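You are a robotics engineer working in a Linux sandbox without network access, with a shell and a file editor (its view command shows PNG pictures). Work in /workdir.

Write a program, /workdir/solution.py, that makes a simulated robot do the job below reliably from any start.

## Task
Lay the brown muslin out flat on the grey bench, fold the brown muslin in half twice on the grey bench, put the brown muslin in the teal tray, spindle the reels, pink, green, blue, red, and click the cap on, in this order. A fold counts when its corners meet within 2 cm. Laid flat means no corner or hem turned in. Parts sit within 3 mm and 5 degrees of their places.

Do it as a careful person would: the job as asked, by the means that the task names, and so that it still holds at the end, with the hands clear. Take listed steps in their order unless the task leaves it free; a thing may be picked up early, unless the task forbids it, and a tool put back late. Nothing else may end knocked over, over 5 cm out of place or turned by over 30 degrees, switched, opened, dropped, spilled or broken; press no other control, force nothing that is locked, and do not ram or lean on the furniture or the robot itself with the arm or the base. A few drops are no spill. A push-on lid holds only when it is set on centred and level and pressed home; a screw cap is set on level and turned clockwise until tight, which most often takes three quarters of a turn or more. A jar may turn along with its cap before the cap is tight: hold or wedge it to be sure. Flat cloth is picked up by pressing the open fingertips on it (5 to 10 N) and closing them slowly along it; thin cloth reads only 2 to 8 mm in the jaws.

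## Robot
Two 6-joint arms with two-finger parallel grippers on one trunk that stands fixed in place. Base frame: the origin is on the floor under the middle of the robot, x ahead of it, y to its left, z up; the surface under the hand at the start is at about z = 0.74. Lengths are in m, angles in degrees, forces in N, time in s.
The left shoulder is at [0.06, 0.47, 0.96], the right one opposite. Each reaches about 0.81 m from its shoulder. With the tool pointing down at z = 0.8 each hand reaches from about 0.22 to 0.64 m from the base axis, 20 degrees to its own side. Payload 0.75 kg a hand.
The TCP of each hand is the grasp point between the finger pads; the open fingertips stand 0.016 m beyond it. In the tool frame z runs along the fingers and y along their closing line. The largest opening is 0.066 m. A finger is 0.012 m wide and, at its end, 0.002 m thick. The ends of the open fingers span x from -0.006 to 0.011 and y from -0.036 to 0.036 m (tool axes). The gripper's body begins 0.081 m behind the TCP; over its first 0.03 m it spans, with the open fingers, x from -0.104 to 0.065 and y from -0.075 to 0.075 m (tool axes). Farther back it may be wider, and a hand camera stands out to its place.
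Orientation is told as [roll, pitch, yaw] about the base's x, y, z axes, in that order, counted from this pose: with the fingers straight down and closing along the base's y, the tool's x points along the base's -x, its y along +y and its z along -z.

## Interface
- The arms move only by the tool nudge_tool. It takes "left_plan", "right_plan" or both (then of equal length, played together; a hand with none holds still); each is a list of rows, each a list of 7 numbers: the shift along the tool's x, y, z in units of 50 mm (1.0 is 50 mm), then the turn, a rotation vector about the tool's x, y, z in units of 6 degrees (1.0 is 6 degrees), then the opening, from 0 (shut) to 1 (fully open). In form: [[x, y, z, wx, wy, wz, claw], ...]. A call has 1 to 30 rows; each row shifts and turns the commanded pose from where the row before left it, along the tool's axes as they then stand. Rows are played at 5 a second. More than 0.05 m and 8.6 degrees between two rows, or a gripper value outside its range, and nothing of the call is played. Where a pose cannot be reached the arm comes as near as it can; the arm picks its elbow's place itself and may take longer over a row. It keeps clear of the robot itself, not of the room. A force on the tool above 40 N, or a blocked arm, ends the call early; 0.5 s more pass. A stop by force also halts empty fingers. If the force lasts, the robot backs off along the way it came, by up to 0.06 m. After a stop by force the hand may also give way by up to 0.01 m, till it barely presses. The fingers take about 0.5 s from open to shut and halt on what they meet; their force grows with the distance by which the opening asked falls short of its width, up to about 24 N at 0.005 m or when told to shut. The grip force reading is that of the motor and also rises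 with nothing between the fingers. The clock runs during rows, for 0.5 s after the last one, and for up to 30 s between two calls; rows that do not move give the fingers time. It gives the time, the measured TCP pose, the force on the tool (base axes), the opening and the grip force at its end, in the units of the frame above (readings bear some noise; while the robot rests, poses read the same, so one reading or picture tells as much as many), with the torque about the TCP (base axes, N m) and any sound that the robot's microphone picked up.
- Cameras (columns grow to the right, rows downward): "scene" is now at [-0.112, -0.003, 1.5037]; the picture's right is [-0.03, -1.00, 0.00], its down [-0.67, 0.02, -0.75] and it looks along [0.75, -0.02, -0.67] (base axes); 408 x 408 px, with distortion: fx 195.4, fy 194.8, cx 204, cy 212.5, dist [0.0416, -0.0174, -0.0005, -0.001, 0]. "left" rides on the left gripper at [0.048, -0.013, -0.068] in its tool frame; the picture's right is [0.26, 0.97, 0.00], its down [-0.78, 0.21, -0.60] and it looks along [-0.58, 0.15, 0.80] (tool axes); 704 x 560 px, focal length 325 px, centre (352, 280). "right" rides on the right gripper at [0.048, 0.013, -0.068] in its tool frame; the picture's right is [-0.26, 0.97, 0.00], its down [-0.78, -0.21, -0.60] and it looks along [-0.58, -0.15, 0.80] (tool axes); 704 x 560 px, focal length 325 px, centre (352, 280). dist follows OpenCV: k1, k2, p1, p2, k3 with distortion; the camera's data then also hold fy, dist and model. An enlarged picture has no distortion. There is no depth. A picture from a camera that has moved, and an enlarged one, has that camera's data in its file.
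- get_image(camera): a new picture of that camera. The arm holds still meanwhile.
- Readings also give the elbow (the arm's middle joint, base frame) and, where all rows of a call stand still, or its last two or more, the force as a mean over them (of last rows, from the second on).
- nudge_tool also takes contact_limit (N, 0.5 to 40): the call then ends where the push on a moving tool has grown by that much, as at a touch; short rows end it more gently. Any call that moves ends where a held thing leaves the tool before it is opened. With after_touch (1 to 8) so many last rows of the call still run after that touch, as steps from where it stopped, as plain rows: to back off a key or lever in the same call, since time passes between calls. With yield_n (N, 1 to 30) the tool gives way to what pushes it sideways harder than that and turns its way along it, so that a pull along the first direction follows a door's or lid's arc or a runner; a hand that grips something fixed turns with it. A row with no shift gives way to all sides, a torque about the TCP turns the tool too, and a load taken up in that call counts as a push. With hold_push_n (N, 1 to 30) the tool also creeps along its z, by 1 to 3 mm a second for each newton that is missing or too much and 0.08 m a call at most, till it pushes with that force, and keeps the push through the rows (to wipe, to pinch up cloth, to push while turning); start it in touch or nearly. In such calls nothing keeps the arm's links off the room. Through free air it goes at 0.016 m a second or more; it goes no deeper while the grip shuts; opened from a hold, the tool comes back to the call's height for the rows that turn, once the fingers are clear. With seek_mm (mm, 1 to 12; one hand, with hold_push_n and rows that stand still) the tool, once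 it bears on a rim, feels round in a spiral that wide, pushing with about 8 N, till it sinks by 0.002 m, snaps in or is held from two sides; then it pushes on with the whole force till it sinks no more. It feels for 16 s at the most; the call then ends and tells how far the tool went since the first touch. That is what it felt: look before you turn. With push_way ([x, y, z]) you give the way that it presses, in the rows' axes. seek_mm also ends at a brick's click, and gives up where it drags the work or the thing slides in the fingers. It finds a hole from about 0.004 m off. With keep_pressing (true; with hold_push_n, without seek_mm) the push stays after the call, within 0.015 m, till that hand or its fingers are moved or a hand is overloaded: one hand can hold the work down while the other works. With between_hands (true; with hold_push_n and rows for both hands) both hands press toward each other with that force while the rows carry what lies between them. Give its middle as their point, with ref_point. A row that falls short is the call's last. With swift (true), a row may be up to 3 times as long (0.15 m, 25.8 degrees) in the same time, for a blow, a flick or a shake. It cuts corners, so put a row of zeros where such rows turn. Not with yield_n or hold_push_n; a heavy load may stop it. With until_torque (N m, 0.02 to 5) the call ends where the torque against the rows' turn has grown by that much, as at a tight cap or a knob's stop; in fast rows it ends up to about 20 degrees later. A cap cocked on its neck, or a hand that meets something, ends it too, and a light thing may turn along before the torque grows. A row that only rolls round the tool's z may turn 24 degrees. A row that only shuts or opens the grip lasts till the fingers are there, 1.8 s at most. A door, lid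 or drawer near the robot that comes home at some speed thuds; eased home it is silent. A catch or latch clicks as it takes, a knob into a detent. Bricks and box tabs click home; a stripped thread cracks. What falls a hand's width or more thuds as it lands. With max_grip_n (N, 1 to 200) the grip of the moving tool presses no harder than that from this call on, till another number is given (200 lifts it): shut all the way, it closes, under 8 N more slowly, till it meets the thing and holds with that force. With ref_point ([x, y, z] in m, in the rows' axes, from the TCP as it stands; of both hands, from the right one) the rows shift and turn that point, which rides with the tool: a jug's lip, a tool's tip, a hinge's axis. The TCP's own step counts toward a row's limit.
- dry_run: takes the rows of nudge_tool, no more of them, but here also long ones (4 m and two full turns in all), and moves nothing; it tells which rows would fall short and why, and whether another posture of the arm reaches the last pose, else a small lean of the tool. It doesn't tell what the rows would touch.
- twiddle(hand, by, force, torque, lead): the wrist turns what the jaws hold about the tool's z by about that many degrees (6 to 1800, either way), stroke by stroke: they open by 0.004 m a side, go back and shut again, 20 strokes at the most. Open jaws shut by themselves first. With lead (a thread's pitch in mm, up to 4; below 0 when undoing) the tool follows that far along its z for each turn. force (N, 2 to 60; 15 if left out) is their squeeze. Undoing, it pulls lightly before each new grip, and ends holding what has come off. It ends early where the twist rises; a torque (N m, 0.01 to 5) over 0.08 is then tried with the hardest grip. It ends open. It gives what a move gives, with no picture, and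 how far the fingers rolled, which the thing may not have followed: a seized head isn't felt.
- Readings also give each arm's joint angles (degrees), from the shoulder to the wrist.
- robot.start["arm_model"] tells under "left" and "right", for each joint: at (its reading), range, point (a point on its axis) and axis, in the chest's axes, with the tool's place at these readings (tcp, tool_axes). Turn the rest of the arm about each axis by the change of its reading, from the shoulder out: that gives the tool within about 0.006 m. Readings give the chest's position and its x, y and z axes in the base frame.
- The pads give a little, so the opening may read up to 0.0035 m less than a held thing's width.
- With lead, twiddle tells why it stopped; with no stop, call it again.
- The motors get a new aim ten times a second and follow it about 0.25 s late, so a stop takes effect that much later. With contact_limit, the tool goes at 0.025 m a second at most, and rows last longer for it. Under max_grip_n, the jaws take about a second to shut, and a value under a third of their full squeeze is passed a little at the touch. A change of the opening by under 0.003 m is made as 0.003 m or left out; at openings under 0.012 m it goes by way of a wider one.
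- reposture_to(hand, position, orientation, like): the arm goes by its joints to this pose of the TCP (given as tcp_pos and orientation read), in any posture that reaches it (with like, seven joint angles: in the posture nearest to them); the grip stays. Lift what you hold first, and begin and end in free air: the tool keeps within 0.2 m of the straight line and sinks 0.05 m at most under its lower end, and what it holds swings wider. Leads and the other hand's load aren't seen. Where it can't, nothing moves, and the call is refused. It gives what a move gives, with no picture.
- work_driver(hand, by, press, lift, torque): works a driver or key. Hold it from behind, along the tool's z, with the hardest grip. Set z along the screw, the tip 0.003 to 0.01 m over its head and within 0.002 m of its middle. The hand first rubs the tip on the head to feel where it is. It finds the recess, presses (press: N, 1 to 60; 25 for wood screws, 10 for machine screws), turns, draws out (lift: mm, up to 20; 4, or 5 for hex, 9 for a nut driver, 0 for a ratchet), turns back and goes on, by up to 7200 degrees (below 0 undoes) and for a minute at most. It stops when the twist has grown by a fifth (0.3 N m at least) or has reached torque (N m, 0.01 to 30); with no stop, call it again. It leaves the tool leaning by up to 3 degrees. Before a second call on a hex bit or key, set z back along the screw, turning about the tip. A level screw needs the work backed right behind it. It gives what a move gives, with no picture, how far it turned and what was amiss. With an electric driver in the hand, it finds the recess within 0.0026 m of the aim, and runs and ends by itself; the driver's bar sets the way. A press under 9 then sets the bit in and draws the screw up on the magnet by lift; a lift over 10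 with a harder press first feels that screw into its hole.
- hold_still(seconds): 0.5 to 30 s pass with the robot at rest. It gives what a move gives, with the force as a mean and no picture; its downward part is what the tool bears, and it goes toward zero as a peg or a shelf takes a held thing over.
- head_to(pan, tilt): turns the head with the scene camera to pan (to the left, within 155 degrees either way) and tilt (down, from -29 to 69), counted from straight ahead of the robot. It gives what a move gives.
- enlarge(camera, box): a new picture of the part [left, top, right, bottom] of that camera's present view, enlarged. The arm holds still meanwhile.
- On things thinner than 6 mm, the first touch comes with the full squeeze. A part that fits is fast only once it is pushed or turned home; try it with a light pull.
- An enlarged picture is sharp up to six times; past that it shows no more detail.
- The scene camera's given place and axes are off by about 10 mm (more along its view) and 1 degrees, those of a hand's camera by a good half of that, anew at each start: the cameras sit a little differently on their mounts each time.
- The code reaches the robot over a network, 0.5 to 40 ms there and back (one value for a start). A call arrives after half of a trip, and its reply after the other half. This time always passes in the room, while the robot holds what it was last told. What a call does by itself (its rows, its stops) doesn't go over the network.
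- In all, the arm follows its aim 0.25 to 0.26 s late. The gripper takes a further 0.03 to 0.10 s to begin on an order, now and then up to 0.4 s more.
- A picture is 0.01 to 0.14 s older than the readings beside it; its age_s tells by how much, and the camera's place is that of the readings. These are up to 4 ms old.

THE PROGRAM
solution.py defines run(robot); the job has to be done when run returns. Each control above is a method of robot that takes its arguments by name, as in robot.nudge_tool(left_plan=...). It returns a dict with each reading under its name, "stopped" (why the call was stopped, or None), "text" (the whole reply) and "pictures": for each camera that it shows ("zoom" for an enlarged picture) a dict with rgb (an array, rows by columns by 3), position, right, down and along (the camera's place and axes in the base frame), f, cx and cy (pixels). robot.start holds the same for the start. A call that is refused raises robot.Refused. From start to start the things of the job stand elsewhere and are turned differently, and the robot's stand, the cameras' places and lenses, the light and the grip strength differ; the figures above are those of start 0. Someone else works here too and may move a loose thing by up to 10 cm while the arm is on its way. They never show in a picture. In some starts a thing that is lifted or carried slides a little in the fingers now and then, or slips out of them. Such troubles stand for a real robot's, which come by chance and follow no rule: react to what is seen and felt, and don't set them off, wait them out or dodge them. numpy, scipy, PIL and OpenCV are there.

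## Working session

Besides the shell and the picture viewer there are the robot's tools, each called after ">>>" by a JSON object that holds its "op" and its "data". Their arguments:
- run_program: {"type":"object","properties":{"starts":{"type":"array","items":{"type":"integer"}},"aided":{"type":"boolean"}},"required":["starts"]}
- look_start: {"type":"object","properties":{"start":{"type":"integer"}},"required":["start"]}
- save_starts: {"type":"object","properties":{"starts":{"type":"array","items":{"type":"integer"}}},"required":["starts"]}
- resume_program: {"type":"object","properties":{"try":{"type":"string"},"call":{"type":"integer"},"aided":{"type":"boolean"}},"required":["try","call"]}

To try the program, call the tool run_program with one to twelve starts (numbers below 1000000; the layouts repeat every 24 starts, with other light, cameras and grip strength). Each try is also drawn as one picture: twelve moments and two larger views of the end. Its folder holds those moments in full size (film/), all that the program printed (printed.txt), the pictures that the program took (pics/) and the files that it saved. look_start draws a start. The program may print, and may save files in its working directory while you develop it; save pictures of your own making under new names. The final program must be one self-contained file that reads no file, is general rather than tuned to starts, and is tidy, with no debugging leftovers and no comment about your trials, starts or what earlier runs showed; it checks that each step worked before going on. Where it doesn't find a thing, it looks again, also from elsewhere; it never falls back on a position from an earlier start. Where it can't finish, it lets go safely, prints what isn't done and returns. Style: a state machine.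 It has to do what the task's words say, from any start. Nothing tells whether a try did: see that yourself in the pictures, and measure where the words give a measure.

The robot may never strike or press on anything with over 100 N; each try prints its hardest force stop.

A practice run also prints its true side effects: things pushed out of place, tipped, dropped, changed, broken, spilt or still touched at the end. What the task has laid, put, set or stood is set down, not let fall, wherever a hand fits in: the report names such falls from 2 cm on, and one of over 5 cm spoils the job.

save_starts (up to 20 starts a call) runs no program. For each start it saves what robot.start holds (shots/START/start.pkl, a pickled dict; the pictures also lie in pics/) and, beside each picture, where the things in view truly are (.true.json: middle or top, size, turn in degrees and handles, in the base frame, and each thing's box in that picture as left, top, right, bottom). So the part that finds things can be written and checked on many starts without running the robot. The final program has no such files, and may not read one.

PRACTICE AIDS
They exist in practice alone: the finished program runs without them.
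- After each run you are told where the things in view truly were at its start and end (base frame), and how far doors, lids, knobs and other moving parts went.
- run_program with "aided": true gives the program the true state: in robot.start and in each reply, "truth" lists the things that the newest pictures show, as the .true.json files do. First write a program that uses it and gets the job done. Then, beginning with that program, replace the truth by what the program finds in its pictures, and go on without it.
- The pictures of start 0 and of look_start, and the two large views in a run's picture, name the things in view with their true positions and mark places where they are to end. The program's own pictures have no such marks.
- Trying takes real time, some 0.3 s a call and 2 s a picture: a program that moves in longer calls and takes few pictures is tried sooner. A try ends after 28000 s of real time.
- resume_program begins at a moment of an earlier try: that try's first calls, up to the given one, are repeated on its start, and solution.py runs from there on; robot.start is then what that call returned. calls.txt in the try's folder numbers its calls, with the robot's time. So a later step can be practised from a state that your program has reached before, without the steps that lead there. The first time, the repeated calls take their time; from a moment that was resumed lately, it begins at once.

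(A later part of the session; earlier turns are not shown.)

```bash
cd /workdir; cat src/h_spindle.py
```

```text
# ---------------------------------------------------------------- the spindle

PAD = np.array([0.003, 0.0, 0.009])     # middle of the part of the fingers that grips, tool frame
ABOVE_ROD = BOARD_Z + SPINDLE_HEIGHT + 0.026
SETTING_LEANS = (-33.0, 40.0)           # how far the hand can lean back and forward when it sets a part down
Pick = namedtuple("Pick", "place axes opening")


def resting_lean(name, upright_lean):
    """For a part that stands upright in a hand of that lean: how it can be set down nearest to upright.

    Gives the quarter turns that it then is from upright, the hand's lean, and the rest that the part tips by itself."""
    options = []
    for quarters in (0, 1, -1, 2):
        wanted = wrap(upright_lean + 90 * quarters)
        lean = np.clip(wanted, *SETTING_LEANS)
        options.append((abs(wanted - lean) > 28, abs(quarters) % (4 if name == "cap" else 2), abs(wanted - lean), lean))
    _, quarters, rest, lean = min(options)
    return quarters, lean, rest


def upright_lean(axis_in_hand):
    return heading([-axis_in_hand[2], -axis_in_hand[0]])


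class Spindle:
    """Threading the reels on the spindle and clicking its cap on, with the right hand."""

    def __init__(self, rig, board, front, foot, places):
        self.rig, self.arm, self.board, self.front = rig, rig.arms["right"], board, front
        self.tip = at_height(foot, BOARD_Z + SPINDLE_HEIGHT)
        self.places = places        # where the loose parts were last seen
        self.threaded = []
        self.in_hand = None         # name and lie in the tool frame

    # -- the room for the hand

    def seat(self, reels):
        """The height of the top of the foot with so many reels on it."""
        return self.tip[2] - SPINDLE_HEIGHT + SPINDLE_FOOT_HEIGHT + reels * REEL_HEIGHT

    def posts(self, but=None):
        posts = [(*self.tip[:2], ROD_RADIUS, self.tip[2]), (*self.tip[:2], SPINDLE_FOOT_RADIUS, self.seat(0))]
        posts += [(*self.tip[:2], PARTS[name].radius, self.seat(k + 1)) for k, name in enumerate(self.threaded)]
        return posts + [(*place[:2], PARTS[name].radius + 0.002, place[2] + PARTS[name].height / 2 + 0.004)
                        for name, place in self.places.items() if name != but]

    def floor(self, points):
        """The height of the board or the bench under the points."""
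        local = (np.asarray(points)[..., :2] - self.board[:2]) @ np.array([toward(self.board[2]), perp(toward(self.board[2]))]).T
        return np.where(np.all(np.abs(local) < BOARD_SIZE / 2 + 0.002, -1), BOARD_Z, BENCH_Z)

    def lift_needed(self, pose, opening):
        """How far the hand has to rise from that pose to be clear of the board and the bench."""
        fingers, body = (pose[0] + points @ pose[1].T for points in hand_points("right", opening))
        return max(0.0, np.max(self.floor(fingers) + 0.002 - fingers[:, 2]), np.max(self.floor(body) + 0.008 - body[:, 2]))

    def go(self, pose, **options):
        """Travel above the rod's height; the wrist unwinds first where the short way round would pass its stop."""
        here, now = self.rig.pose("right")
        wound = [wrap(yaw_of(axes) - self.arm.heading_to(place)) for place, axes in ((here, now), pose)]
        if abs(wound[0] - wound[1]) > 130:
            middle = (here + pose[0]) / 2
            travel(self.rig, {"right": reachable_pose(self.rig, "right", at_height(middle, max(middle[2], ABOVE_ROD)),
                                                      pointing(self.arm.heading_to(middle)))}, ABOVE_ROD, **options)
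        travel(self.rig, {"right": pose}, ABOVE_ROD, **options)

    # -- looking

    def look_at(self, point, slant, far, turns):
        """A picture of the point from that far, at that slant to the fingers."""
        ahead = self.arm.heading_to(point)
        local = self.arm.mount[0] * (1, 0, 1) + far * np.array([-np.sin(np.radians(slant)), 0.0, np.cos(np.radians(slant))])
        for lean, turned in itertools.product((0, 12, 24, 36, -12), turns):
            axes = pointing(ahead + turned, lean, ahead)
            pose = point - axes @ local, axes
            if self.arm.spare(*pose) > 1 and clearance("right", pose, FULL_OPENING, self.posts()) > 0.012:
                self.go(pose, opening={"right": FULL_OPENING}, step=0.045)
                return self.look()
        raise Trouble("the hand cannot look there")

    def look(self):
        view = self.rig.look("right")
        save(f'r{self.rig.ncall:03d}', view)  #D
        return view

    def guess(self, view, name, near):
        """The patches in that view that may be the loose part."""
        hidden = np.zeros(view.rgb.shape[:2], np.uint8)
        if name == "cap" and view.depth(self.tip) > 0.02:
            rod = Part("brown", 0.0, 0.0, ((self.seat(len(self.threaded)) - self.tip[2], 0.006), (0.003, 0.006)), ())
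            hidden = filled(hidden, view.project(silhouette(view, rod, Lie(self.tip, UP))[0]))
        return [find for find in guess_part(view, PARTS[name], near, hidden) if find[1][0] > self.front - 0.015]

    def note_others(self, view, name):
        for other in self.places.keys() - {name, "cap"}:
            for _, spot in self.guess(view, other, self.places[other])[:1]:
                if norm(spot - self.places[other]) > 0.03:
                    self.places[other] = spot

    def locate(self, name):
        """How the loose part lies, and the pictures that tell so. It is sought where it was, and then all round the board."""
        last = self.places.get(name, at_height(self.board, BOARD_Z + 0.01))
        lookouts = [np.array([self.front + x, self.board[1] + y, last[2]]) for x in (0.06, 0.2, 0.34) for y in (-0.18, 0.0, 0.18)]
        tried = []
        for lookout in [last] * (name in self.places) + sorted(lookouts, key=lambda lookout: norm(lookout - last)):
            with contextlib.suppress(Trouble):
                view = self.look_at(lookout, 12, 0.21, (0, 45, -45, 90, -90))
                for _, spot in self.guess(view, name, last)[:3]:
                    if all(norm(spot - other) > 0.025 for other in tried):
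                        tried.append(spot)
                        found = self.measure(name, spot, view if norm(spot - lookout) < 0.03 else None)
                        if found:
                            self.places[name] = found[0].centre
                            return found
        raise Trouble(f"the {name} part is not in sight")

    def measure(self, name, spot, first):
        part = PARTS[name]
        first = first or self.look_at(spot, 12, 0.21, (0, 45, -45, 90, -90))
        self.note_others(first, name)
        for _, spot in self.guess(first, name, spot)[:1]:
            for turns in ((50, 90, 20), (-50, -90, -20)):
                views = [first, self.look_at(spot, 40, 0.26, turns)]
                finds = [self.guess(view, name, spot)[:1] for view in views]
                centre, miss = triangulate(views, [find[0][0] for find in finds]) if all(finds) else (None, 1.0)
                lie = find_lie(views, part, centre) if miss < 0.008 and BENCH_Z < centre[2] < BENCH_Z + 0.06 else None
                if lie:
                    return self.orient_cap(lie, views) if name == "cap" else (lie, views)
        return None

    def orient_cap(self, lie, views):
        """The cap's axis is to point from its hole to its top."""
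        cap = PARTS["cap"]
        if abs(lie.axis[2]) < 0.7:
            along = wrap(heading(lie.axis) - self.arm.heading_to(lie.centre), 180)
            other = (along - 180 * np.sign(along),) * (abs(along) > 50)
            views = views + [self.look_at(lie.centre, 45, 0.25, (along, *other, 0.6 * along, 0))]
        view = max(views, key=lambda view: abs(facing(view, lie, 1e-6)))
        sense = np.sign(facing(view, lie, 1e-6)) * (-1 if shows_hole(view, cap, lie) else 1)
        return fit_part(views, cap, Lie(lie.centre, sense * lie.axis), LOOSE, reaches=(0.002,))[0], views

    def see_tip(self):
        """Measure where the rod ends; gives the pictures."""
        for _ in range(2):
            views = [self.look_at(self.tip, slant, far, (0,)) for slant, far in ((42, 0.16), (14, 0.125))]
            lie, agreement = fit_part(views, ROD_END, Lie(self.tip - 0.01 * UP, UP), UPRIGHT, reaches=(0.014, 0.007, 0.003))
            log('   tip', f3(lie.centre + 0.01 * UP, 4), f3(agreement, 2))  #D
            if agreement > 0.4:
                self.tip = lie.centre + 0.01 * UP
                return views
            park(self.rig)
            self.tip = at_height(guess_spindle(self.rig.scene_view(at_height(self.board, BOARD_Z), 0.2), self.board), self.tip[2])
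        raise Trouble("the end of the spindle is not in sight")

    def see_in_hand(self):
        """Measure how the part sits in the jaws."""
        name, held = self.in_hand
        place, axes = self.rig.pose("right")
        lie, agreement = fit_part([self.look()], PARTS[name], Lie(place + axes @ held.centre, axes @ held.axis), GRIPPED, axes,
                                  (0.012, 0.006, 0.003))
        self.in_hand = name, Lie(axes.T @ (lie.centre - place), axes.T @ lie.axis)
        log('   in hand', f3(self.in_hand[1].centre * 1000, 1), f3(self.in_hand[1].axis), f3(agreement, 2), 'was', f3(held.centre * 1000, 1))  #D
        if agreement < 0.4:
            raise Trouble(f"the {name} part does not sit in the jaws")

    def is_threaded(self, name):
        """Whether that reel lies on the spindle, on top of those before it."""
        place = at_height(self.tip, self.seat(len(self.threaded)) + REEL_HEIGHT / 2)
        views = self.see_tip()
        if not all(sample(part_mask(view, PARTS[name]), view.project(circles_of(Lie(place, UP), [(0.011, 0.015)], 16)[0])[:, None])
                   .mean() > 0.6 for view in views):
            return False
        lie, agreement = fit_part(views, PARTS[name], Lie(place, UP), LOOSE)
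        log('   threaded', name, f3((lie.centre - place) * 1000, 1), f3(angle_between(lie.axis, UP), 1), f3(agreement, 2))  #D
        return norm((lie.centre - self.tip)[:2]) < 0.004 and abs(lie.centre[2] - place[2]) < 0.005

    # -- picking up and setting down

    @staticmethod
    def pick_at(name, lie, axes):
        """The hand round the part, its pads a little below the top of one that stands and at the middle of one that lies."""
        part, standing = PARTS[name], abs(lie.axis[2]) > 0.7
        up = lie.axis * np.sign(lie.axis[2]) if standing else UP
        axes = turn_onto(UP, up) @ axes
        place = lie.centre + up * standing * (part.height / 2 - 0.0065) - axes @ PAD
        return Pick(place, axes, min(2 * part.radius + 0.012, FULL_OPENING))

    def plan_pick(self, name, lie):
        """The best grip on the part, and whether it can go on the spindle as it then sits in the jaws."""
        ahead, standing = self.arm.heading_to(lie.centre), abs(lie.axis[2]) > 0.7
        turns = [(turned, 0) for turned in range(-120, 121, 15)] if standing else [
            (wrap(heading(lie.axis) + way + askew - ahead), askew) for way in (0, 180) for askew in (0, 18, -18)]
        options = []
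        for (turned, askew), lean, roll in itertools.product(turns, (-30, -20, -10, 0, 10, 20, 30, 38), (0, 10, -10, 20, -20)):
            pick = self.pick_at(name, lie, pointing(ahead + turned, lean) @ turn([np.radians(roll), 0.0, 0.0]))
            upright = upright_lean(pick.axes.T @ lie.axis * (1 if name == "cap" or lie.axis[2] > 0 else -1))
            quarters, _, rest = resting_lean(name, upright)
            ready = abs(upright) < 5 and roll == 0 if name == "cap" else -12 < upright < 32
            strain = abs(turned) / 90 + abs(askew) / 6 + abs(roll) / (2 if standing else 5) + abs(lean) / 15
            options.append((strain + (not ready) * (8 + 8 * quarters + rest / 8), ready, pick))
        best = None
        for cost, ready, pick in sorted(options, key=lambda option: option[0]):
            if best and cost > best[0]:
                break
            rise = self.lift_needed(pick[:2], pick.opening)
            poses = [(pick.place + rise * UP + back, pick.axes) for back in (0.0, -0.03 * pick.axes[:, 2], 0.05 * UP)]
            if rise < 0.005 and all(self.arm.spare(*pose) > 1 for pose in poses):
                room = min(clearance("right", pose, pick.opening, self.posts(name)) for pose in poses)
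                cost += 600 * rise + 400 * max(0.012 - room, 0.0)
                if room > 0.002 and (best is None or cost < best[0]):
                    best = cost, pick._replace(place=poses[0][0]), ready
        if best is None:
            raise Trouble(f"the {name} part is out of reach")
        return best[1:]

    def holds(self, name):
        return abs(self.rig.opening("right") - 2 * PARTS[name].radius + 0.001) < 0.004

    def pick_up(self, name):
        """Find the part and lift it; tells whether it can go on the spindle as it sits in the jaws."""
        rig = self.rig
        lie, views = self.locate(name)
        pick, ready = self.plan_pick(name, lie)
        log('  pick', name, 'yaw', round(yaw_of(pick.axes)), 'lean', round(lean_of(pick.axes)), ready)  #D
        above = -(PARTS[name].radius * (abs(lie.axis[2]) < 0.7) + 0.026) * pick.axes[:, 2]
        self.go((pick.place + above, pick.axes), opening={"right": pick.opening})
        seen, agreement = fit_part([self.look()], PARTS[name], lie, np.r_[0.002, 0.002, 0.001, np.radians([1.5] * 3)],
                                   reaches=(0.005, 0.002))
        log('   hover', f3((seen.centre - lie.centre) * 1000, 1), f3(agreement, 2))  #D
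        if agreement < 0.4:
            raise Trouble(f"the {name} part is no longer where it was seen")
        place = pick.place + seen.centre - lie.centre
        stopped = (rig.move({"right": (place + 0.75 * above, pick.axes)}, within=0.0015)
                   or rig.move({"right": (place, pick.axes)}, within=0.002, step=0.008))
        if stopped or norm(rig.pose("right")[0] - place) > 0.004:
            raise Trouble(f"the fingers did not get round the {name} part")
        rig.set_jaws({"right": 0.0}, rows=3)
        log('   gripped', st(rig, 'right'))  #D
        if not self.holds(name):
            raise Trouble(f"the fingers missed the {name} part")
        place, axes = rig.pose("right")
        sense = 1 if name == "cap" or seen.axis[2] > 0 else -1
        self.in_hand = name, Lie(axes.T @ (seen.centre - place) * (1, 0, 1), unit(axes.T @ seen.axis * (sense, 0, sense)))
        self.carry([(place + 0.045 * UP, axes)], step=0.015)
        return ready

    def carry(self, route, within=None, **options):
        name = self.in_hand[0]
        stopped = self.rig.follow({"right": route}, **options) or self.rig.correct({"right": route[-1]}, within)
        if not self.holds(name):
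            self.in_hand = None
            raise Trouble(f"the {name} part slipped out of the fingers")
        if stopped:
            raise Trouble(f"the hand was stopped with the {name} part")

    def let_go(self, rise):
        """Open the jaws and draw the hand up."""
        rig, (name, _) = self.rig, self.in_hand
        self.in_hand = None
        rig.set_jaws({"right": min(2 * PARTS[name].radius + 0.016, FULL_OPENING)}, rows=2)
        place, axes = rig.pose("right")
        rig.move({"right": (place + rise * UP, axes)}, step=0.02)

    def set_down(self):
        """Set the part down on a free place, turned as far toward upright as the hand can."""
        rig, (name, held) = self.rig, self.in_hand
        part, lean = PARTS[name], resting_lean(name, upright_lean(held.axis))[1]
        others = [self.tip] + [place for other, place in self.places.items() if other != name]
        spots = [np.array([self.front + x, self.board[1] + y]) for x, y in ((0.12, 0.15), (0.12, 0.19), (0.12, 0.0), (0.18, -0.16))]
        spot = max(spots, key=lambda spot: min(0.14, *(norm(spot - other[:2]) for other in others)))
        options = []
        for turned in (-90, 90):
            axes = pointing(self.arm.heading_to(spot) + turned, lean)
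            lowest = circles_of(Lie(np.zeros(3), axes @ held.axis), part.rims, 24)[0][:, 2].min()
            place = at_height(spot, self.floor(spot) - lowest) - axes @ held.centre
            place = place + UP * self.lift_needed((place, axes), 2 * part.radius + 0.016)
            room = clearance("right", (place, axes), 2 * part.radius + 0.016, self.posts(name))
            options.append((min(room, 0.01) - abs(wrap(yaw_of(axes) - yaw_of(rig.pose("right")[1]))) / 1e5, place, axes))
        _, place, axes = max(options, key=lambda option: option[0])
        self.go((place + 0.03 * UP, axes))
        self.carry([(place, axes)], within=0.002, step=0.008)
        log('   set down', name, 'lean', round(lean), st(rig, 'right'))  #D
        self.places[name] = at_height(spot, self.floor(spot) + part.height / 2)
        self.let_go(0.05)

    # -- putting parts on the spindle

    def pose_on_axis(self, bottom):
        """The hand's pose with the part upright over the spindle and its lower end at that height."""
        name, held = self.in_hand
        axes = pointing(self.arm.heading_to(self.tip))
        axes = turn_onto(axes @ held.axis, UP) @ axes
        return at_height(self.tip, bottom + PARTS[name].height / 2) - axes @ held.centre, axes

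    def bottom(self):
        """The height of the lower end of the part in the hand."""
        (name, held), (place, axes) = self.in_hand, self.rig.pose("right")
        return (place + axes @ held.centre)[2] - PARTS[name].height / 2

    def bring_over_tip(self):
        (here, now), (place, axes) = self.rig.pose("right"), self.pose_on_axis(self.tip[2] + 0.016)
        away = (here - place)[:2]
        beside = at_height(place[:2] + min(norm(away), 0.1) * unit(away), place[2])
        self.carry([reachable_pose(self.rig, "right", beside + now @ FINGERTIP, pointing(yaw_of(now))), (place, axes)])
        self.see_in_hand()
        self.carry([self.pose_on_axis(self.tip[2] + 0.004)], within=0.0007, step=0.008)
        log('   over', f3((self.rig.pose('right')[0] - self.pose_on_axis(self.tip[2] + 0.004)[0]) * 1000, 1))  #D

    def feel_in(self, force):
        """Press down, feeling round for the rod's end."""
        rig = self.rig
        rig.set_jaws({"right": 0.0}, rows=4, seek_mm=4, **pushing_down(rig, "right", force))
        rig.aim["right"], rig.lead["right"] = read_pose(rig.reading, "right"), np.zeros(6)
        log('   felt', f3((self.bottom() - self.tip[2]) * 1000, 1), st(rig, 'right'), rig.reading['text'][:400].replace('\n', ' | '), rig.reading.get('sound'))  #D

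    def thread(self):
        """Lower the reel in the hand down the rod until it rests on those before it."""
        for _ in range(3):
            self.bring_over_tip()
            self.carry([self.pose_on_axis(self.tip[2] - 0.009)], step=0.004)
            log('   entered', f3((self.bottom() - self.tip[2]) * 1000, 1), st(self.rig, 'right'))  #D
            if self.bottom() > self.tip[2] - 0.005:
                self.feel_in(6)
            if self.bottom() < self.tip[2] - 0.005:
                break
            self.carry([self.pose_on_axis(self.tip[2] + 0.016)])
        else:
            raise Trouble("the reel does not go on the rod")
        seat = self.seat(len(self.threaded))
        self.carry([self.pose_on_axis(seat + 0.006)], step=0.012)
        self.see_in_hand()
        self.carry([self.pose_on_axis(seat)], within=0.002, step=0.005)
        log('   seated', f3((self.bottom() - seat) * 1000, 1), st(self.rig, 'right'))  #D
        self.let_go(self.tip[2] + 0.015 - self.rig.tip("right")[2])

    def click_on(self):
        self.bring_over_tip()
        self.feel_in(25)
        self.see_in_hand()
        log('   cap bottom', f3((self.bottom() - self.tip[2]) * 1000, 1))  #D
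        self.let_go(0.04)
```

```bash
cd /workdir; cat dev/debug.py dev/run0.py dev/t43.py build.py; echo ------; diff dev/g_across.py.txt src/g_muslin.py | grep '^<' | head -150; tail -30 dev/c_across.py.txt
```

```text
import time, pickle, traceback, os
_LOG=[None]
def log(*a):
    if _LOG[0] is None: _LOG[0]=open('log.txt','a')
    print(*a,file=_LOG[0],flush=True)
def f3(v,n=3): return np.round(np.asarray(v,float),n).tolist()
TRUTH={}
_call=Rig.call
def _logged(self,control,**k):
    r=_call(self,control,**k); self.ncall=getattr(self,'ncall',0)+1
    for t in r.get('truth') or []: TRUTH[t['name']]=t
    if r.get('stopped'): log('   STOP',self.ncall,r['stopped'][:150])
    return r
Rig.call=_logged
def st(rig,h): return f"[{rig.ncall} t{rig.reading['time_s']}] {h} tip{f3(rig.tip(h),4)} lean{angle_between(rig.pose(h)[1][:,2],-UP):.0f} F{f3(rig.force(h),1)} w{rig.opening(h)}"
import glob as _glob, copy as _copy
def checkpoint(job,name):
    rig=job.rig; robot=rig.robot; rig.robot=None; rig.reading.pop('pictures',None)
    f=open(f'ck_{rig.ncall:04d}_{name}.pkl','wb'); _P(f).dump((dict(job.__dict__),TRUTH)); f.close(); rig.robot=robot
    open('ck.txt','a').write(f"{rig.ncall} {name} {rig.reading['time_s']} {' '.join(map(str,list(rig.reading['left_tcp_pos'])+list(rig.reading['right_tcp_pos'])))}\n")
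    log('== checkpoint',rig.ncall,name,rig.reading['time_s'])
class _P(pickle.Pickler):
    def persistent_id(self,o):
        return o.__name__ if isinstance(o,type) and globals().get(o.__name__) is o and o.__module__==Trouble.__module__ else None
    def reducer_override(self,o):
        t=type(o)
        if t.__module__==Trouble.__module__ and globals().get(t.__name__) is t and not isinstance(o,type):
            import copyreg; return copyreg._reconstructor,(t,object,None),o.__dict__
        return NotImplemented
class _U(pickle.Unpickler):
    def persistent_load(self,n): return globals()[n]
def restore(job,robot):
    JOB[0]=job
    s=robot.start
    if s['time_s']<1: return None
    key=np.r_[s['time_s']*0.01,s['left_tcp_pos'],s['right_tcp_pos']]; c=[]
    for f in _glob.glob('/workdir/runs/*_start'+os.getcwd().split('start')[-1].split('_')[0]+'*/ck.txt'):
        for l in open(f):
            w=l.split(); c.append((round(norm(np.array(w[2:],float)*np.r_[0.01,np.ones(6)]-key),4),-int(f.split('/')[-2][:3]),f[:-6]+f'ck_{int(w[0]):04d}_{w[1]}.pkl',w[1]))
    d,_,f,name=min(c); log('restore',f,d)
    state,T=_U(open(f,'rb')).load(); job.__dict__.update(state); TRUTH.update(T); job.rig.robot=robot
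    if d>0.003:
        rig=job.rig; rig.reading.update({k:v for k,v in s.items() if k!='pictures'})
        for h in HANDS: rig.aim[h]=read_pose(s,h); rig.jaws[h]=rig.opening(h) if rig.opening(h)>0.012 else 0.0
        rig.lead={h:np.zeros(6) for h in HANDS}; rig.ncall=500
    return name
def save(name,view):
    cv2.imwrite(name+'.png',view.rgb[...,::-1]); pickle.dump((view.__dict__,dict(TRUTH)),open(name+'.pkl','wb'))
def gauge(job,p):
    job=getattr(job,'rig',job)
    B=np.array(TRUTH['small project board']['centre']); p=np.asarray(p,float)
    return (p-B)@turn(UP*np.radians(wrap(job.board[2],180))).T+np.r_[job.board[:2],B[2]]
def tcorners(job): return gauge(job,TRUTH['brown muslin']['own_corners'])
_play=Rig.play
def _checked(self,paths,**k):
    for h,p in paths.items():
        sp=[self.arms[h].spare(a,b) for a,b,_ in p]
        if min(sp)<-1: log('   REACH',h,f3(min(sp),1),f3(p[int(np.argmin(sp))][0]))
    return _play(self,paths,**k)
Rig.play=_checked

def snap(rig,sh):
    name=f's{rig.ncall:03d}'; save(name,sh.view)
    m=TRUTH.get('brown muslin')
    log(name,'share',f3(sh.share,2),*[f"({t.corner[0]:.3f},{t.corner[1]:.3f} a{t.angle:.0f} c{t.crooked*1000:.1f} b{t.blunt*1000:.1f})" for t in sh.corners()])
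    if m: log('     true',f3(tcorners(rig)),'open',m['lies_open'],'top',m['top_z'])

def peek(rig,tag,pairs=((0,1),(3,2))):
    if not TRUTH: return
    rig.call('get_image',camera='scene'); c=tcorners(rig)
    log('  ',tag,*[f3((c[a]-c[b])*1000,0) for a,b in pairs],'low',*[f3(c[b][:2]) for a,b in pairs],'top',TRUTH['brown muslin']['top_z'])

PAIRS={-1:((0,1),(3,2)),1:((0,2),(1,2),(3,2))}; JOB=[None]
def run(robot):
    job=Job.__new__(Job)
    if not restore(job,robot): job.__init__(robot)
    t0=job.rig.reading['time_s']
    while job.state!='done' and not STOP(job,job.rig.reading['time_s']-t0):
        try: job.step()
        except Exception: log(traceback.format_exc()); return
        checkpoint(job,job.state)
START=int(os.getcwd().split('start')[-1].split('_')[0]) if 'start' in os.getcwd() else 0
def STOP(job,t):
    if START>=24 and job.state=='move_tray_aside': job.state='find_spindle'
    return t>420 or job.state=='fold_twice'
import glob,sys
code=''.join(open(f).read() for f in sorted(glob.glob('/workdir/src/[a-y]_*.py')))
clean=''.join(l for l in code.splitlines(True) if not l.rstrip().endswith('#D'))
open('/workdir/dev/lib.py','w').write(clean)
if len(sys.argv)>1:
    code+='\n\n'+open('/workdir/dev/debug.py').read()+'\n\n'+open('/workdir/dev/run0.py').read()+''.join(open(f).read() for f in sys.argv[1:])
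else:
    code=clean+open('/workdir/src/z_run.py').read()
open('/workdir/solution.py','w').write(code)
------
< # The open fingers stand on both sides of a tip ("across"), both on the cloth ("on"), or on it along an edge ("along").
< Grip = namedtuple("Grip", "cost target spot axes opening kind")
< STRADDLE_OPENING, STRADDLE_PRESS, BITE = 0.064, 5.0, 0.017
< HEM_SPAN = 0.329        # between the fingertips, when they hold a hem taut
< OPEN_DRAPE = ((0.07, 0.33), (0.02, 0.36), (-0.05, 0.36)), ((-0.05, 0.25), (0.05, 0.23), (0.15, 0.18), (0.26, 0.09), (0.325, 0.035), (0.355, 0.016))
<         self.laid_by_hem = False
<     @staticmethod
<     def straddles(sheet, tip, yaw):
<         """Spots and openings for a grip across the tip, the best first."""
<         ways = ((sheet.straddle_spot(tip, yaw, opening, share * BITE), opening)
<                 for share in (1.0, 0.85, 0.7) for opening in (STRADDLE_OPENING, 0.054))
<         return ((spot, opening) for spot, opening in ways if spot is not None)
< 
<     def plan_grip(self, hand, sheet, target, tip=None):
<         """The best way for that hand to take the cloth at the target, or None; across the tip, if there is one."""
<         ahead = arm.heading_to(target)
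<         for yaw in ahead + np.arange(-110, 111, 10):
<             askew = abs(wrap(yaw - heading(tip.inward), 180)) if tip else 0.0
<             strain = askew / 40 + abs(yaw - ahead) / 150
<             if tip and askew < 35:
<                 options += [(strain + rank / 5, yaw, spot, opening, "across")
<                             for rank, (spot, opening) in enumerate(self.straddles(sheet, tip, yaw))]
<             spot = sheet.pinch_spot(target, yaw, PINCH_OPENING)
<             if spot is not None:
<                 options.append((strain + 100 * norm(spot - target), yaw, spot, PINCH_OPENING, "on"))
<         best = None
<         for cost, yaw, spot, opening, kind in sorted(options, key=lambda option: option[0]):
<             if best and cost >= best.cost:
<                 break
<             axes = arm.level_grip(at_height(spot, BENCH_Z), yaw)
<             if axes is not None and self.fits(hand, spot, axes, opening):
<                 grip = Grip(cost + (lean_of(axes) / 25) ** 2, target, spot, axes, opening, kind)
<                 best = grip if best is None or grip.cost < best.cost else best
<         return best
<     def edge_grip(self, hand, point, inward, yaw, lean=0.0, kind="along"):
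<         axes = self.rig.arms[hand].level_grip(at_height(spot, BENCH_Z), yaw, lean)
<         return Grip(0.0, point, spot, axes, PINCH_OPENING, kind)
<         travel(self.rig, {h: hover_pose(g) for h, g in grips.items()}, 0.86,
<                opening={h: STRADDLE_OPENING for h in grips}, step=0.045)
<         sheet, yaw = self.see_close(hand, grip.spot), yaw_of(grip.axes)
<         if grip.kind == "along":
<             shift = sheet.edge_shift(grip.target, unit(grip.spot - grip.target), 0.0, 0.024)
<         tips = [tip for tip in sheet.tips(0.024) if grip.kind == "across" and norm(tip.point - grip.target) < 0.03]
<         for tip in sorted(tips, key=lambda tip: norm(tip.point - grip.target)):
<             for spot, opening in self.straddles(sheet, tip, yaw):
<                 if self.fits(hand, spot, grip.axes, opening):
<                     return grip._replace(target=tip.point, spot=spot, opening=opening)
<         spot = sheet.pinch_spot(grip.spot, yaw, PINCH_OPENING)
<         if spot is None or norm(spot - grip.spot) > 0.035 or not self.fits(hand, spot, grip.axes, PINCH_OPENING):
<         return grip._replace(spot=spot, opening=PINCH_OPENING, kind="on")
<             opening, press = grip.opening, STRADDLE_PRESS if grip.kind == "across" else PINCH_PRESS
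<             log('  pressed', grip.kind, f3(grip.spot), 'yaw', round(yaw_of(grip.axes)), st(rig, hand))  #D
<             rig.move({hand: hover_pose(grip)}, opening={hand: STRADDLE_OPENING})
<     def lay(self, ends, axes, way, length, room=1.15):
<         """Lay the hanging cloth out behind the hands as they go that way to their ends, over room lengths at most."""
<         routes = {h: [(end + at_height(-min(back, room) * length * way, up * length), axes[h]) for back, up in LAY_ROUTE]
<                   for h, end in ends.items()}
<         self.glide({h: route[0] for h, route in routes.items()})
<         self.carry({h: route[1:] for h, route in routes.items()}, step=0.022)
< 
<     def release(self, hands, opening=0.04, rows=2):
<         """Open the hands where they are and take them away."""
<         park(rig)
<         """One step toward flat: lay the cloth out by a hem if one shows, else open it crosswise."""
<         hem = self.plan_hem(sheet) if sheet.share > (0.7 if self.laid_by_hem else 0.3) else None
<         self.laid_by_hem = False
<         if hem:
<             self.lay_by_hem(sheet, *hem)
<             self.laid_by_hem = True
<             self.open_crosswise(self.lift_by_a_corner(sheet))
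<     def lift_by_a_corner(self, sheet):
<         choices = [(grip.cost / 3 + corner_doubt(tip) / 2 - 25 * norm(tip.point - sheet.middle) + self.chance.random(), hand, grip)
<                    for tip in sheet.tips() for hand in HANDS for grip in [self.plan_grip(hand, sheet, tip.point, tip)] if grip]
<         if not choices:
<             raise Trouble("no part of the muslin is within reach")
<         _, hand, grip = min(choices, key=lambda choice: choice[0])
<         axes = pointing(self.rig.arms[hand].heading_to(sheet.middle))
<         self.glide({hand: (at_height((self.rig.tip(hand)[:2] + sheet.middle) / 2, BENCH_Z + 0.2), axes)})
<         self.glide({hand: (at_height(self.place + (0.1, 0.11), BENCH_Z + 0.47), axes)})
<         return hand
< 
<     def open_crosswise(self, hand):
<         """One hand holds the cloth by a corner. The other takes it beside the opposite one, and both lay it out."""
<         rig, other = self.rig, OTHER[hand]
<         first, last = ((self.front + 0.08, 0.21), (self.front + 0.2, self.right + 0.02)) if hand == "right" else (
<             (self.front + 0.1, self.right + 0.05), (self.front + 0.2, self.right + 0.42))
<         first, last = np.array(first), np.array(last)
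<         axes = pointing(rig.arms[hand].heading_to((first + last) / 2))
<         route = [(at_height(first + t * (last - first), BENCH_Z + up), axes)
<                  for t, up in ((0, 0.46), (0.15, 0.42), (0.4, 0.33), (0.65, 0.24), (0.85, 0.17), (1, 0.13))]
<         self.glide({hand: route[0]})
<         self.carry({hand: route[1:]}, step=0.025)
<         sheet = self.see()
<         end = sheet.tip_toward(heading(first - last)).index
<         beside = [sheet.edge[(end + k * round(0.06 / sheet.STEP)) % len(sheet.edge)] for k in (1, -1)]
<         grips = [grip for point in beside for grip in [self.plan_grip(other, sheet, point)] if grip]
<         if not grips:
<             raise Trouble("the trailing end of the muslin is out of reach")
<         grip = min(grips, key=lambda grip: grip.cost)
<         self.hover({other: grip})
<         self.take(other, grip)
<         apart = np.clip(norm(rig.tip("left") - rig.tip("right")) - 0.02, 0.22, 0.4)
<         self.lay({h: np.array([self.front + 0.29, self.right + 0.02 + apart * (h == "left"), BENCH_Z]) for h in HANDS},
<                  axes, toward(0), 0.24)
<         self.release(HANDS)
<         """Both hands' tips and grips for the pair of tips that looks most like the ends of a hem, or None."""
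<         choices, grips = [], {}
<             length = norm(b.point - a.point)
<             bow = np.abs((sheet.arc(a.index, b.index) - a.point) @ perp(unit(b.point - a.point))).max()
<             if 0.26 < length < 0.365 and bow < 0.04:
<                 tips = dict(zip(("right", "left"), sorted((a, b), key=lambda tip: tip.point[1])))
<                 for hand, tip in tips.items():
<                     if (hand, tip.index) not in grips:
<                         grips[hand, tip.index] = self.plan_grip(hand, sheet, tip.point, tip)
<                 pair = {hand: grips[hand, tip.index] for hand, tip in tips.items()}
<                 if all(pair.values()):
<                     doubt = abs(length - 0.338) / 0.02 + bow / 0.012 + corner_doubt(a) + corner_doubt(b)
<                     choices.append((doubt + sum(grip.cost for grip in pair.values()) / 4 + self.chance.random(), tips, pair))
<                 log('  hem', f3(a.point), f3(b.point), f3(choices[-1][0], 1) if all(pair.values()) else None)  #D
<         return min(choices, key=lambda choice: choice[0])[1:] if choices else None
<     def lay_by_hem(self, sheet, tips, grips):
<         """Lift the cloth by the ends of a hem. Held by two true corners, it is laid flat; else so that two come to lie open."""
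<         hem = tips["left"].point - tips["right"].point
<         grips = self.take_both(grips)
<         held_well = (sheet.share > 0.7 and norm(tips["left"].corner - tips["right"].corner) > CLOTH_SIDE - 0.02
<                      and all(is_square(tips[h]) and grips[h].kind == "across" for h in HANDS)
<                      and (sheet.middle - tips["right"].point)[0] > 0.1 and abs(heading(hem) - 90) < 35)
<         axes = {h: pointing(np.clip(wrap(yaw_of(g.axes) + 90 - heading(hem)), -70, 70)) for h, g in grips.items()}
<         span = grips["left"].spot - grips["right"].spot
<         apart, centre = min(norm(span) - 0.02, HEM_SPAN), grips["right"].spot + span / 2
<         middle = self.place[1] + CLOTH_SIDE / 2 - 0.02
<                         grips[h].axes) for h in HANDS})
<         log('  lay', 'fine' if held_well else 'rough')  #D
<         if held_well:
<             self.lay_toward_robot(middle, axes)
<         else:
<             self.drape(middle, self.stretch(HEM_SPAN), axes, OPEN_DRAPE)
<     def lay_toward_robot(self, middle, axes):
<         """Lay the cloth out from the back of the bench, anew if its free corners do not come to lie open."""
<         length = CLOTH_SIDE - 0.02
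<         ends = {h: np.array([self.place[0] + 0.015, middle + SIDE[h] * HEM_SPAN / 2, BENCH_Z]) for h in HANDS}
<         room = next((room for room in np.arange(1.15, 1.0, -0.025) if self.rig.arms["right"].leaned_to_reach(
<             ends["right"] + length * np.array([room, 0, LAY_ROUTE[0][1]]), axes["right"], 78) is not None), 1.0)
<         routes = {h: [(end + length * np.array([min(back, room), 0.0, up]), axes[h]) for back, up in LAY_ROUTE]
<                   for h, end in ends.items()}
<         for _ in range(3):
<             far = [sheet.tip_toward(way) for sheet in [self.see()] for way in (-45, 45)]
<             if all(is_square(tip) and tip.corner[0] > ends["right"][0] + length - 0.02 for tip in far):
<                 return
<     def side_grips(self, sheet):
        pads = [a * FINGERTIP_HALF_WIDTH * toward(yaw) + b * (opening / 2 + 0.001) * perp(toward(yaw))
                for a in (1, -1) for b in (1, 0, -1)]
        spots = spots[np.min([self.inside(spots + pad) for pad in pads], 0) >= margin]
        return spots[np.argmin(np.linalg.norm(spots - target, axis=1))] if len(spots) else None

    def straddle_spot(self, tip, yaw, opening, bite):
        """The spot where the open fingertips stand on the bench with a tip between them, or None.

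        bite is how far a square corner would stick out beyond the fingers."""
        inward = toward(yaw) * np.sign(toward(yaw) @ tip.inward)
        along, across = np.arange(-0.012, 0.05, 0.001), np.arange(-0.042, 0.042, 0.001)
        cloth = self.inside(tip.point + along[:, None, None] * inward + across[:, None] * perp(inward)) > self.chart.cell / 2
        row = int(np.searchsorted(np.cumsum(cloth.sum(1)) * 1e-6, bite ** 2))
        if not 12 < row < 46:
            return None
        taken, band = across[cloth[row]], across[cloth[row - 6:row + 7].any(0)]
        spare = (opening - np.ptp(band)) / 2 - 0.003
        if spare < 0:
            return None
        middle = (band[0] + band[-1]) / 2
        return tip.point + along[row] * inward + np.clip(taken.mean(), middle - spare / 2, middle + spare / 2) * perp(inward)


def corner_doubt(tip):
    """Near 0 for a tip that looks like a square corner lying flat."""
    return min(abs(tip.angle - 90) / 25, 2.0) + min(tip.crooked / 0.004, 1.5) + min(tip.blunt / 0.008, 1.5)


def is_square(tip):
    return abs(tip.angle - 90) < 17 and tip.crooked < 0.004 and tip.blunt < 0.008
```

```bash
cd /workdir; for s in 27 36 26; do echo "== $s"; grep -A40 -m1 'put_cap_on' runs/114_start$s/log.txt | cut -c1-330; done; cat dev/rv.py; cat /tmp/q2.py
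```

```text
== 27
== checkpoint 307 put_cap_on 384.2
   lie [0.5229, -0.289, 0.7584] [0.04, 0.01, 1.0] 1.0 0.95
  pick cap yaw 21 lean 18 False
   hover [-0.6, 0.2, 0.1] 0.96
   gripped [321 t400.2] right tip[0.5264, -0.2872, 0.756] lean19 F[-1.4, -1.8, 0.9] w0.0204
   set down cap lean 21 [326 t408.9] right tip[0.3588, -0.0781, 0.7462] lean21 F[-3.1, -6.8, 7.6] w0.0204
== checkpoint 328 put_cap_on 412.4
   lie [0.3564, -0.0761, 0.7491] [0.0, -0.01, 1.0] 1.0 0.91
  pick cap yaw 53 lean 0 True
   hover [0.2, -0.2, 0.1] 0.94
   gripped [341 t430.9] right tip[0.3568, -0.0779, 0.7439] lean0 F[0.5, -1.2, 1.5] w0.0204
   in hand [4.4, 0.2, 7.6] [0.153, 0.013, -0.988] 0.81 was [2.3, 0.0, 9.7]
   over [-1.0, -1.1, -0.9]
   STOP 350 stopped in row 4 (right hand): it sank and bears again, or is held from two sides; the commanded pose is now the measured one
   felt -8.7 [350 t442.1] right tip[0.5194, -0.1938, 0.8536] lean9 F[3.2, 1.6, 5.4] w0.0204 time_s: 442.1 | left_tcp_pos: [0.3093, 0.5009, 1.0381] | left_orientation: [-0.4, 0.6, -0.1] | left_contact_force: [-0.3, -0.8, -0.2] | left_mean force: [0.01, -0.01, -0.09] | left_torque: [0.02, 0.01, 0.03] | left_opening: 0.066 | left_g
   in hand [5.2, -0.1, 5.2] [0.207, 0.018, -0.978] 0.83 was [4.4, 0.2, 7.6]
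   cap bottom -6.2
== checkpoint 353 check_cap 444.7
== 36
== checkpoint 206 put_cap_on 250.1
   lie [0.3719, -0.0901, 0.752] [-0.1, -0.1, 0.99] 0.94 0.91
  pick cap yaw 21 lean 27 False
   hover [-0.1, -0.2, -0.1] 0.97
   gripped [219 t266.2] right tip[0.3668, -0.0911, 0.7469] lean27 F[3.3, 3.2, -0.3] w0.0211
   STOP 221 stopped in row 19 (right hand): the held thing left the tool; the commanded pose is now the measured one
TROUBLE put_cap_on a hand did not get to its goal (stopped in row 19 (right hand): the held thing left the tool; the commanded pose is now the measured one)
== checkpoint 226 check_cap 280.4
== checkpoint 226 put_cap_on 280.4
   lie [0.2787, -0.0352, 0.7537] [-0.82, 0.57, 0.01] 0.81 0.9
  pick cap yaw -32 lean 30 False
   hover [0.2, -0.2, -0.0] 1.0
   gripped [245 t306.6] right tip[0.2758, -0.033, 0.7467] lean30 F[-1.0, -1.8, 1.3] w0.0207
   set down cap lean 40 [252 t317.1] right tip[0.3545, -0.0718, 0.7464] lean40 F[-0.9, -2.3, 5.4] w0.0207
== checkpoint 254 put_cap_on 319.3
   lie [0.3511, -0.0703, 0.7499] [-0.0, -0.0, 1.0] 0.94 0.91
  pick cap yaw 54 lean 0 True
   hover [-0.0, 0.6, -0.5] 1.0
   gripped [268 t338.1] right tip[0.3527, -0.0706, 0.7443] lean1 F[0.1, 0.7, 5.5] w0.0207
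   in hand [4.7, 0.2, 7.8] [0.091, 0.016, -0.996] 0.85 was [3.7, 0.0, 9.8]
   over [-0.9, 1.1, 1.0]
   STOP 277 stopped in row 4 (right hand): it sank and bears again, or is held from two sides; the commanded pose is now the measured one
   felt -7.7 [277 t349.7] right tip[0.5162, -0.1922, 0.8536] lean5 F[-3.3, -3.1, 2.1] w0.0207 time_s: 349.7 | left_tcp_pos: [0.3045, 0.5018, 1.0343] | left_orientation: [-0.7, 0.7, 0.0] | left_contact_force: [-0.3, -0.8, 0.7] | left_mean force: [0.1, 0.03, -0.01] | left_torque: [-0.01, -0.01, -0.03] | left_opening: 0.0659 | left
   in hand [5.3, -0.1, 6.6] [0.015, 0.015, -1.0] 1.0 was [4.7, 0.2, 7.8]
   cap bottom -6.4
== checkpoint 280 check_cap 351.8
== checkpoint 285 done 356.5
== 26
== checkpoint 219 put_cap_on 276.1
   lie [0.629, -0.2645, 0.7509] [-0.41, 0.89, 0.2] 0.77 0.93
  pick cap yaw -63 lean 10 False
   hover [1.3, -0.3, -2.6] 0.65
   gripped [243 t304.2] right tip[0.631, -0.2645, 0.7431] lean10 F[-1.6, -0.7, 4.8] w0.0162
TROUBLE put_cap_on the fingers missed the cap part
== checkpoint 248 check_cap 315.1
== checkpoint 248 put_cap_on 315.1
TROUBLE put_cap_on the cap part is not in sight
== checkpoint 276 check_cap 350.4
== checkpoint 276 put_cap_on 350.4
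TROUBLE put_cap_on the cap part is not in sight
== checkpoint 304 check_cap 385.8
== checkpoint 304 put_cap_on 385.8
TROUBLE put_cap_on the cap part is not in sight
== checkpoint 332 check_cap 421.4
# hand pictures of a reel run, with the truth in the calibrated frame
exec(open('/workdir/dev/sv.py').read())
def log(*a): pass
class Run:
    def __init__(s,d):
        s.d=d; s.state,s.T0=U(open(sorted(glob.glob(d+'/ck_*.pkl'))[0],'rb')).load()
    def ld(s,n):
        D,T=pickle.load(open(f'{s.d}/r{int(n):03d}.pkl','rb')); v=View.__new__(View); v.__dict__=D; return v,T
    def g(s,p): return gauge(s.state,s.T0,p)
    def cks(s): return [(int(l.split()[0]),l.split()[1]) for l in open(s.d+'/ck.txt')]
    def has(s,n): return os.path.exists(f'{s.d}/r{int(n):03d}.pkl')
    def tips(s):
        c=s.cks(); return [b[0] for a,b in zip(c,c[1:]) if a[1] in('check_reel','move_tray_aside') and s.has(b[0]) and s.has(b[0]-2)]
def tile(ims,n,f='/workdir/view/a.png'):
    cv2.imwrite(f,np.vstack([np.hstack((ims[i:i+n]+[np.zeros_like(ims[0])]*n)[:n]) for i in range(0,len(ims),n)]))
exec(open('/workdir/dev/rv.py').read())
def guess_tip(views, near):
    chart, scores = Chart(near[:2] - 0.04, near[:2] + 0.04, 0.0005), []
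    for view in views:
        hsv = chart.draw(view, hsv_of(view.rgb, view.grey), near[2])
        bright = hsv[..., 2] * colour_mask(hsv, "brown")
        inner, outer = (cv2.filter2D(bright, -1, disc(radius) / disc(radius).sum()) for radius in (7, 14))
        scores.append(inner - outer)
    score = np.min(scores, 0)
    return at_height(chart.to_bench(np.unravel_index(score.argmax(), score.shape)[::-1]), near[2]), score.max()
data=[]
for s in (24,25,26,27,31,36):
    R=Run(f'/workdir/runs/114_start{s}')
    for n in R.tips():
        (a,T),(b,_)=R.ld(n-2),R.ld(n); tip=R.g(np.r_[T['reel spindle']['centre'][:2],0.861])
        g,sc=guess_tip([a,b],tip+[0.01,0.005,0]); data.append((s,n,[a,b],tip,g,sc))
for top,ch,reaches in ((0.003,0.001,()),(0.003,0.001,(0.002,)),(0.003,0.0015,(0.002,)),(0.0028,0.0012,(0.002,)),(0.003,0.002,(0.002,))):
    P=Part('brown',0.004,0.002,((-ch,0.004),(0.0,top)),((1e-6,top),)); out=[]
    for s,n,vs,tip,g,sc in data:
        lie,ag=fit_part(vs,P,Lie(g,UP),UPRIGHT,reaches=reaches); out.append(np.r_[(g-tip)[:2]*1000,sc,(lie.centre-tip)*1000,ag])
    out=np.array(out); print(top,ch,reaches,'mean',f3(out.mean(0),2),'sd',f3(out.std(0),2),'min',f3(out.min(0)[[2,-1]],2))
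    if ch==0.001 and reaches:
        for d,o in zip(data,out): print('   ',d[0],d[1],f3(o,2))
ims=[]
for s,k in ((36,282),(36,284),(24,268),(24,270)):
    R=Run(f'/workdir/runs/114_start{s}'); v,T=R.ld(k); c=R.g(T['wooden end cap']['centre']); lie,ag=fit_part([v],PARTS['cap'],Lie(c,UP),UPRIGHT,reaches=(0.002,)); ims.append(draw(v,PARTS['cap'],lie,50,4)); print(s,k,f3((lie.centre-c)*1000,1),ag)
for s,k in ((36,271),(36,278),(24,254),(24,261),(27,344),(27,351),(31,254),(31,258)):
    R=Run(f'/workdir/runs/114_start{s}'); v,T=R.ld(k); t=T['wooden end cap']; c=R.g(t['centre']); ims.append(draw(v,PARTS['cap'],Lie(c,UP),66,3)); ims[-1]=cv2.resize(ims[-1],(400,400)); print(s,k,t,T['reel spindle']['centre'],T['reel spindle']['tilt'])
    m=part_mask(v,PARTS['cap']); w=v.moved(v.place,v.axes); w.rgb=np.repeat(m[...,None]*255,3,2).astype(np.uint8); ims[-1][:133,:133]=draw(w,PARTS['cap'],Lie(c,UP),66,1)[:132,:132].repeat(1,0).tolist() if 0 else cv2.resize(draw(w,PARTS['cap'],Lie(c,UP),66,3),(133,133))
tile(ims,4)
```

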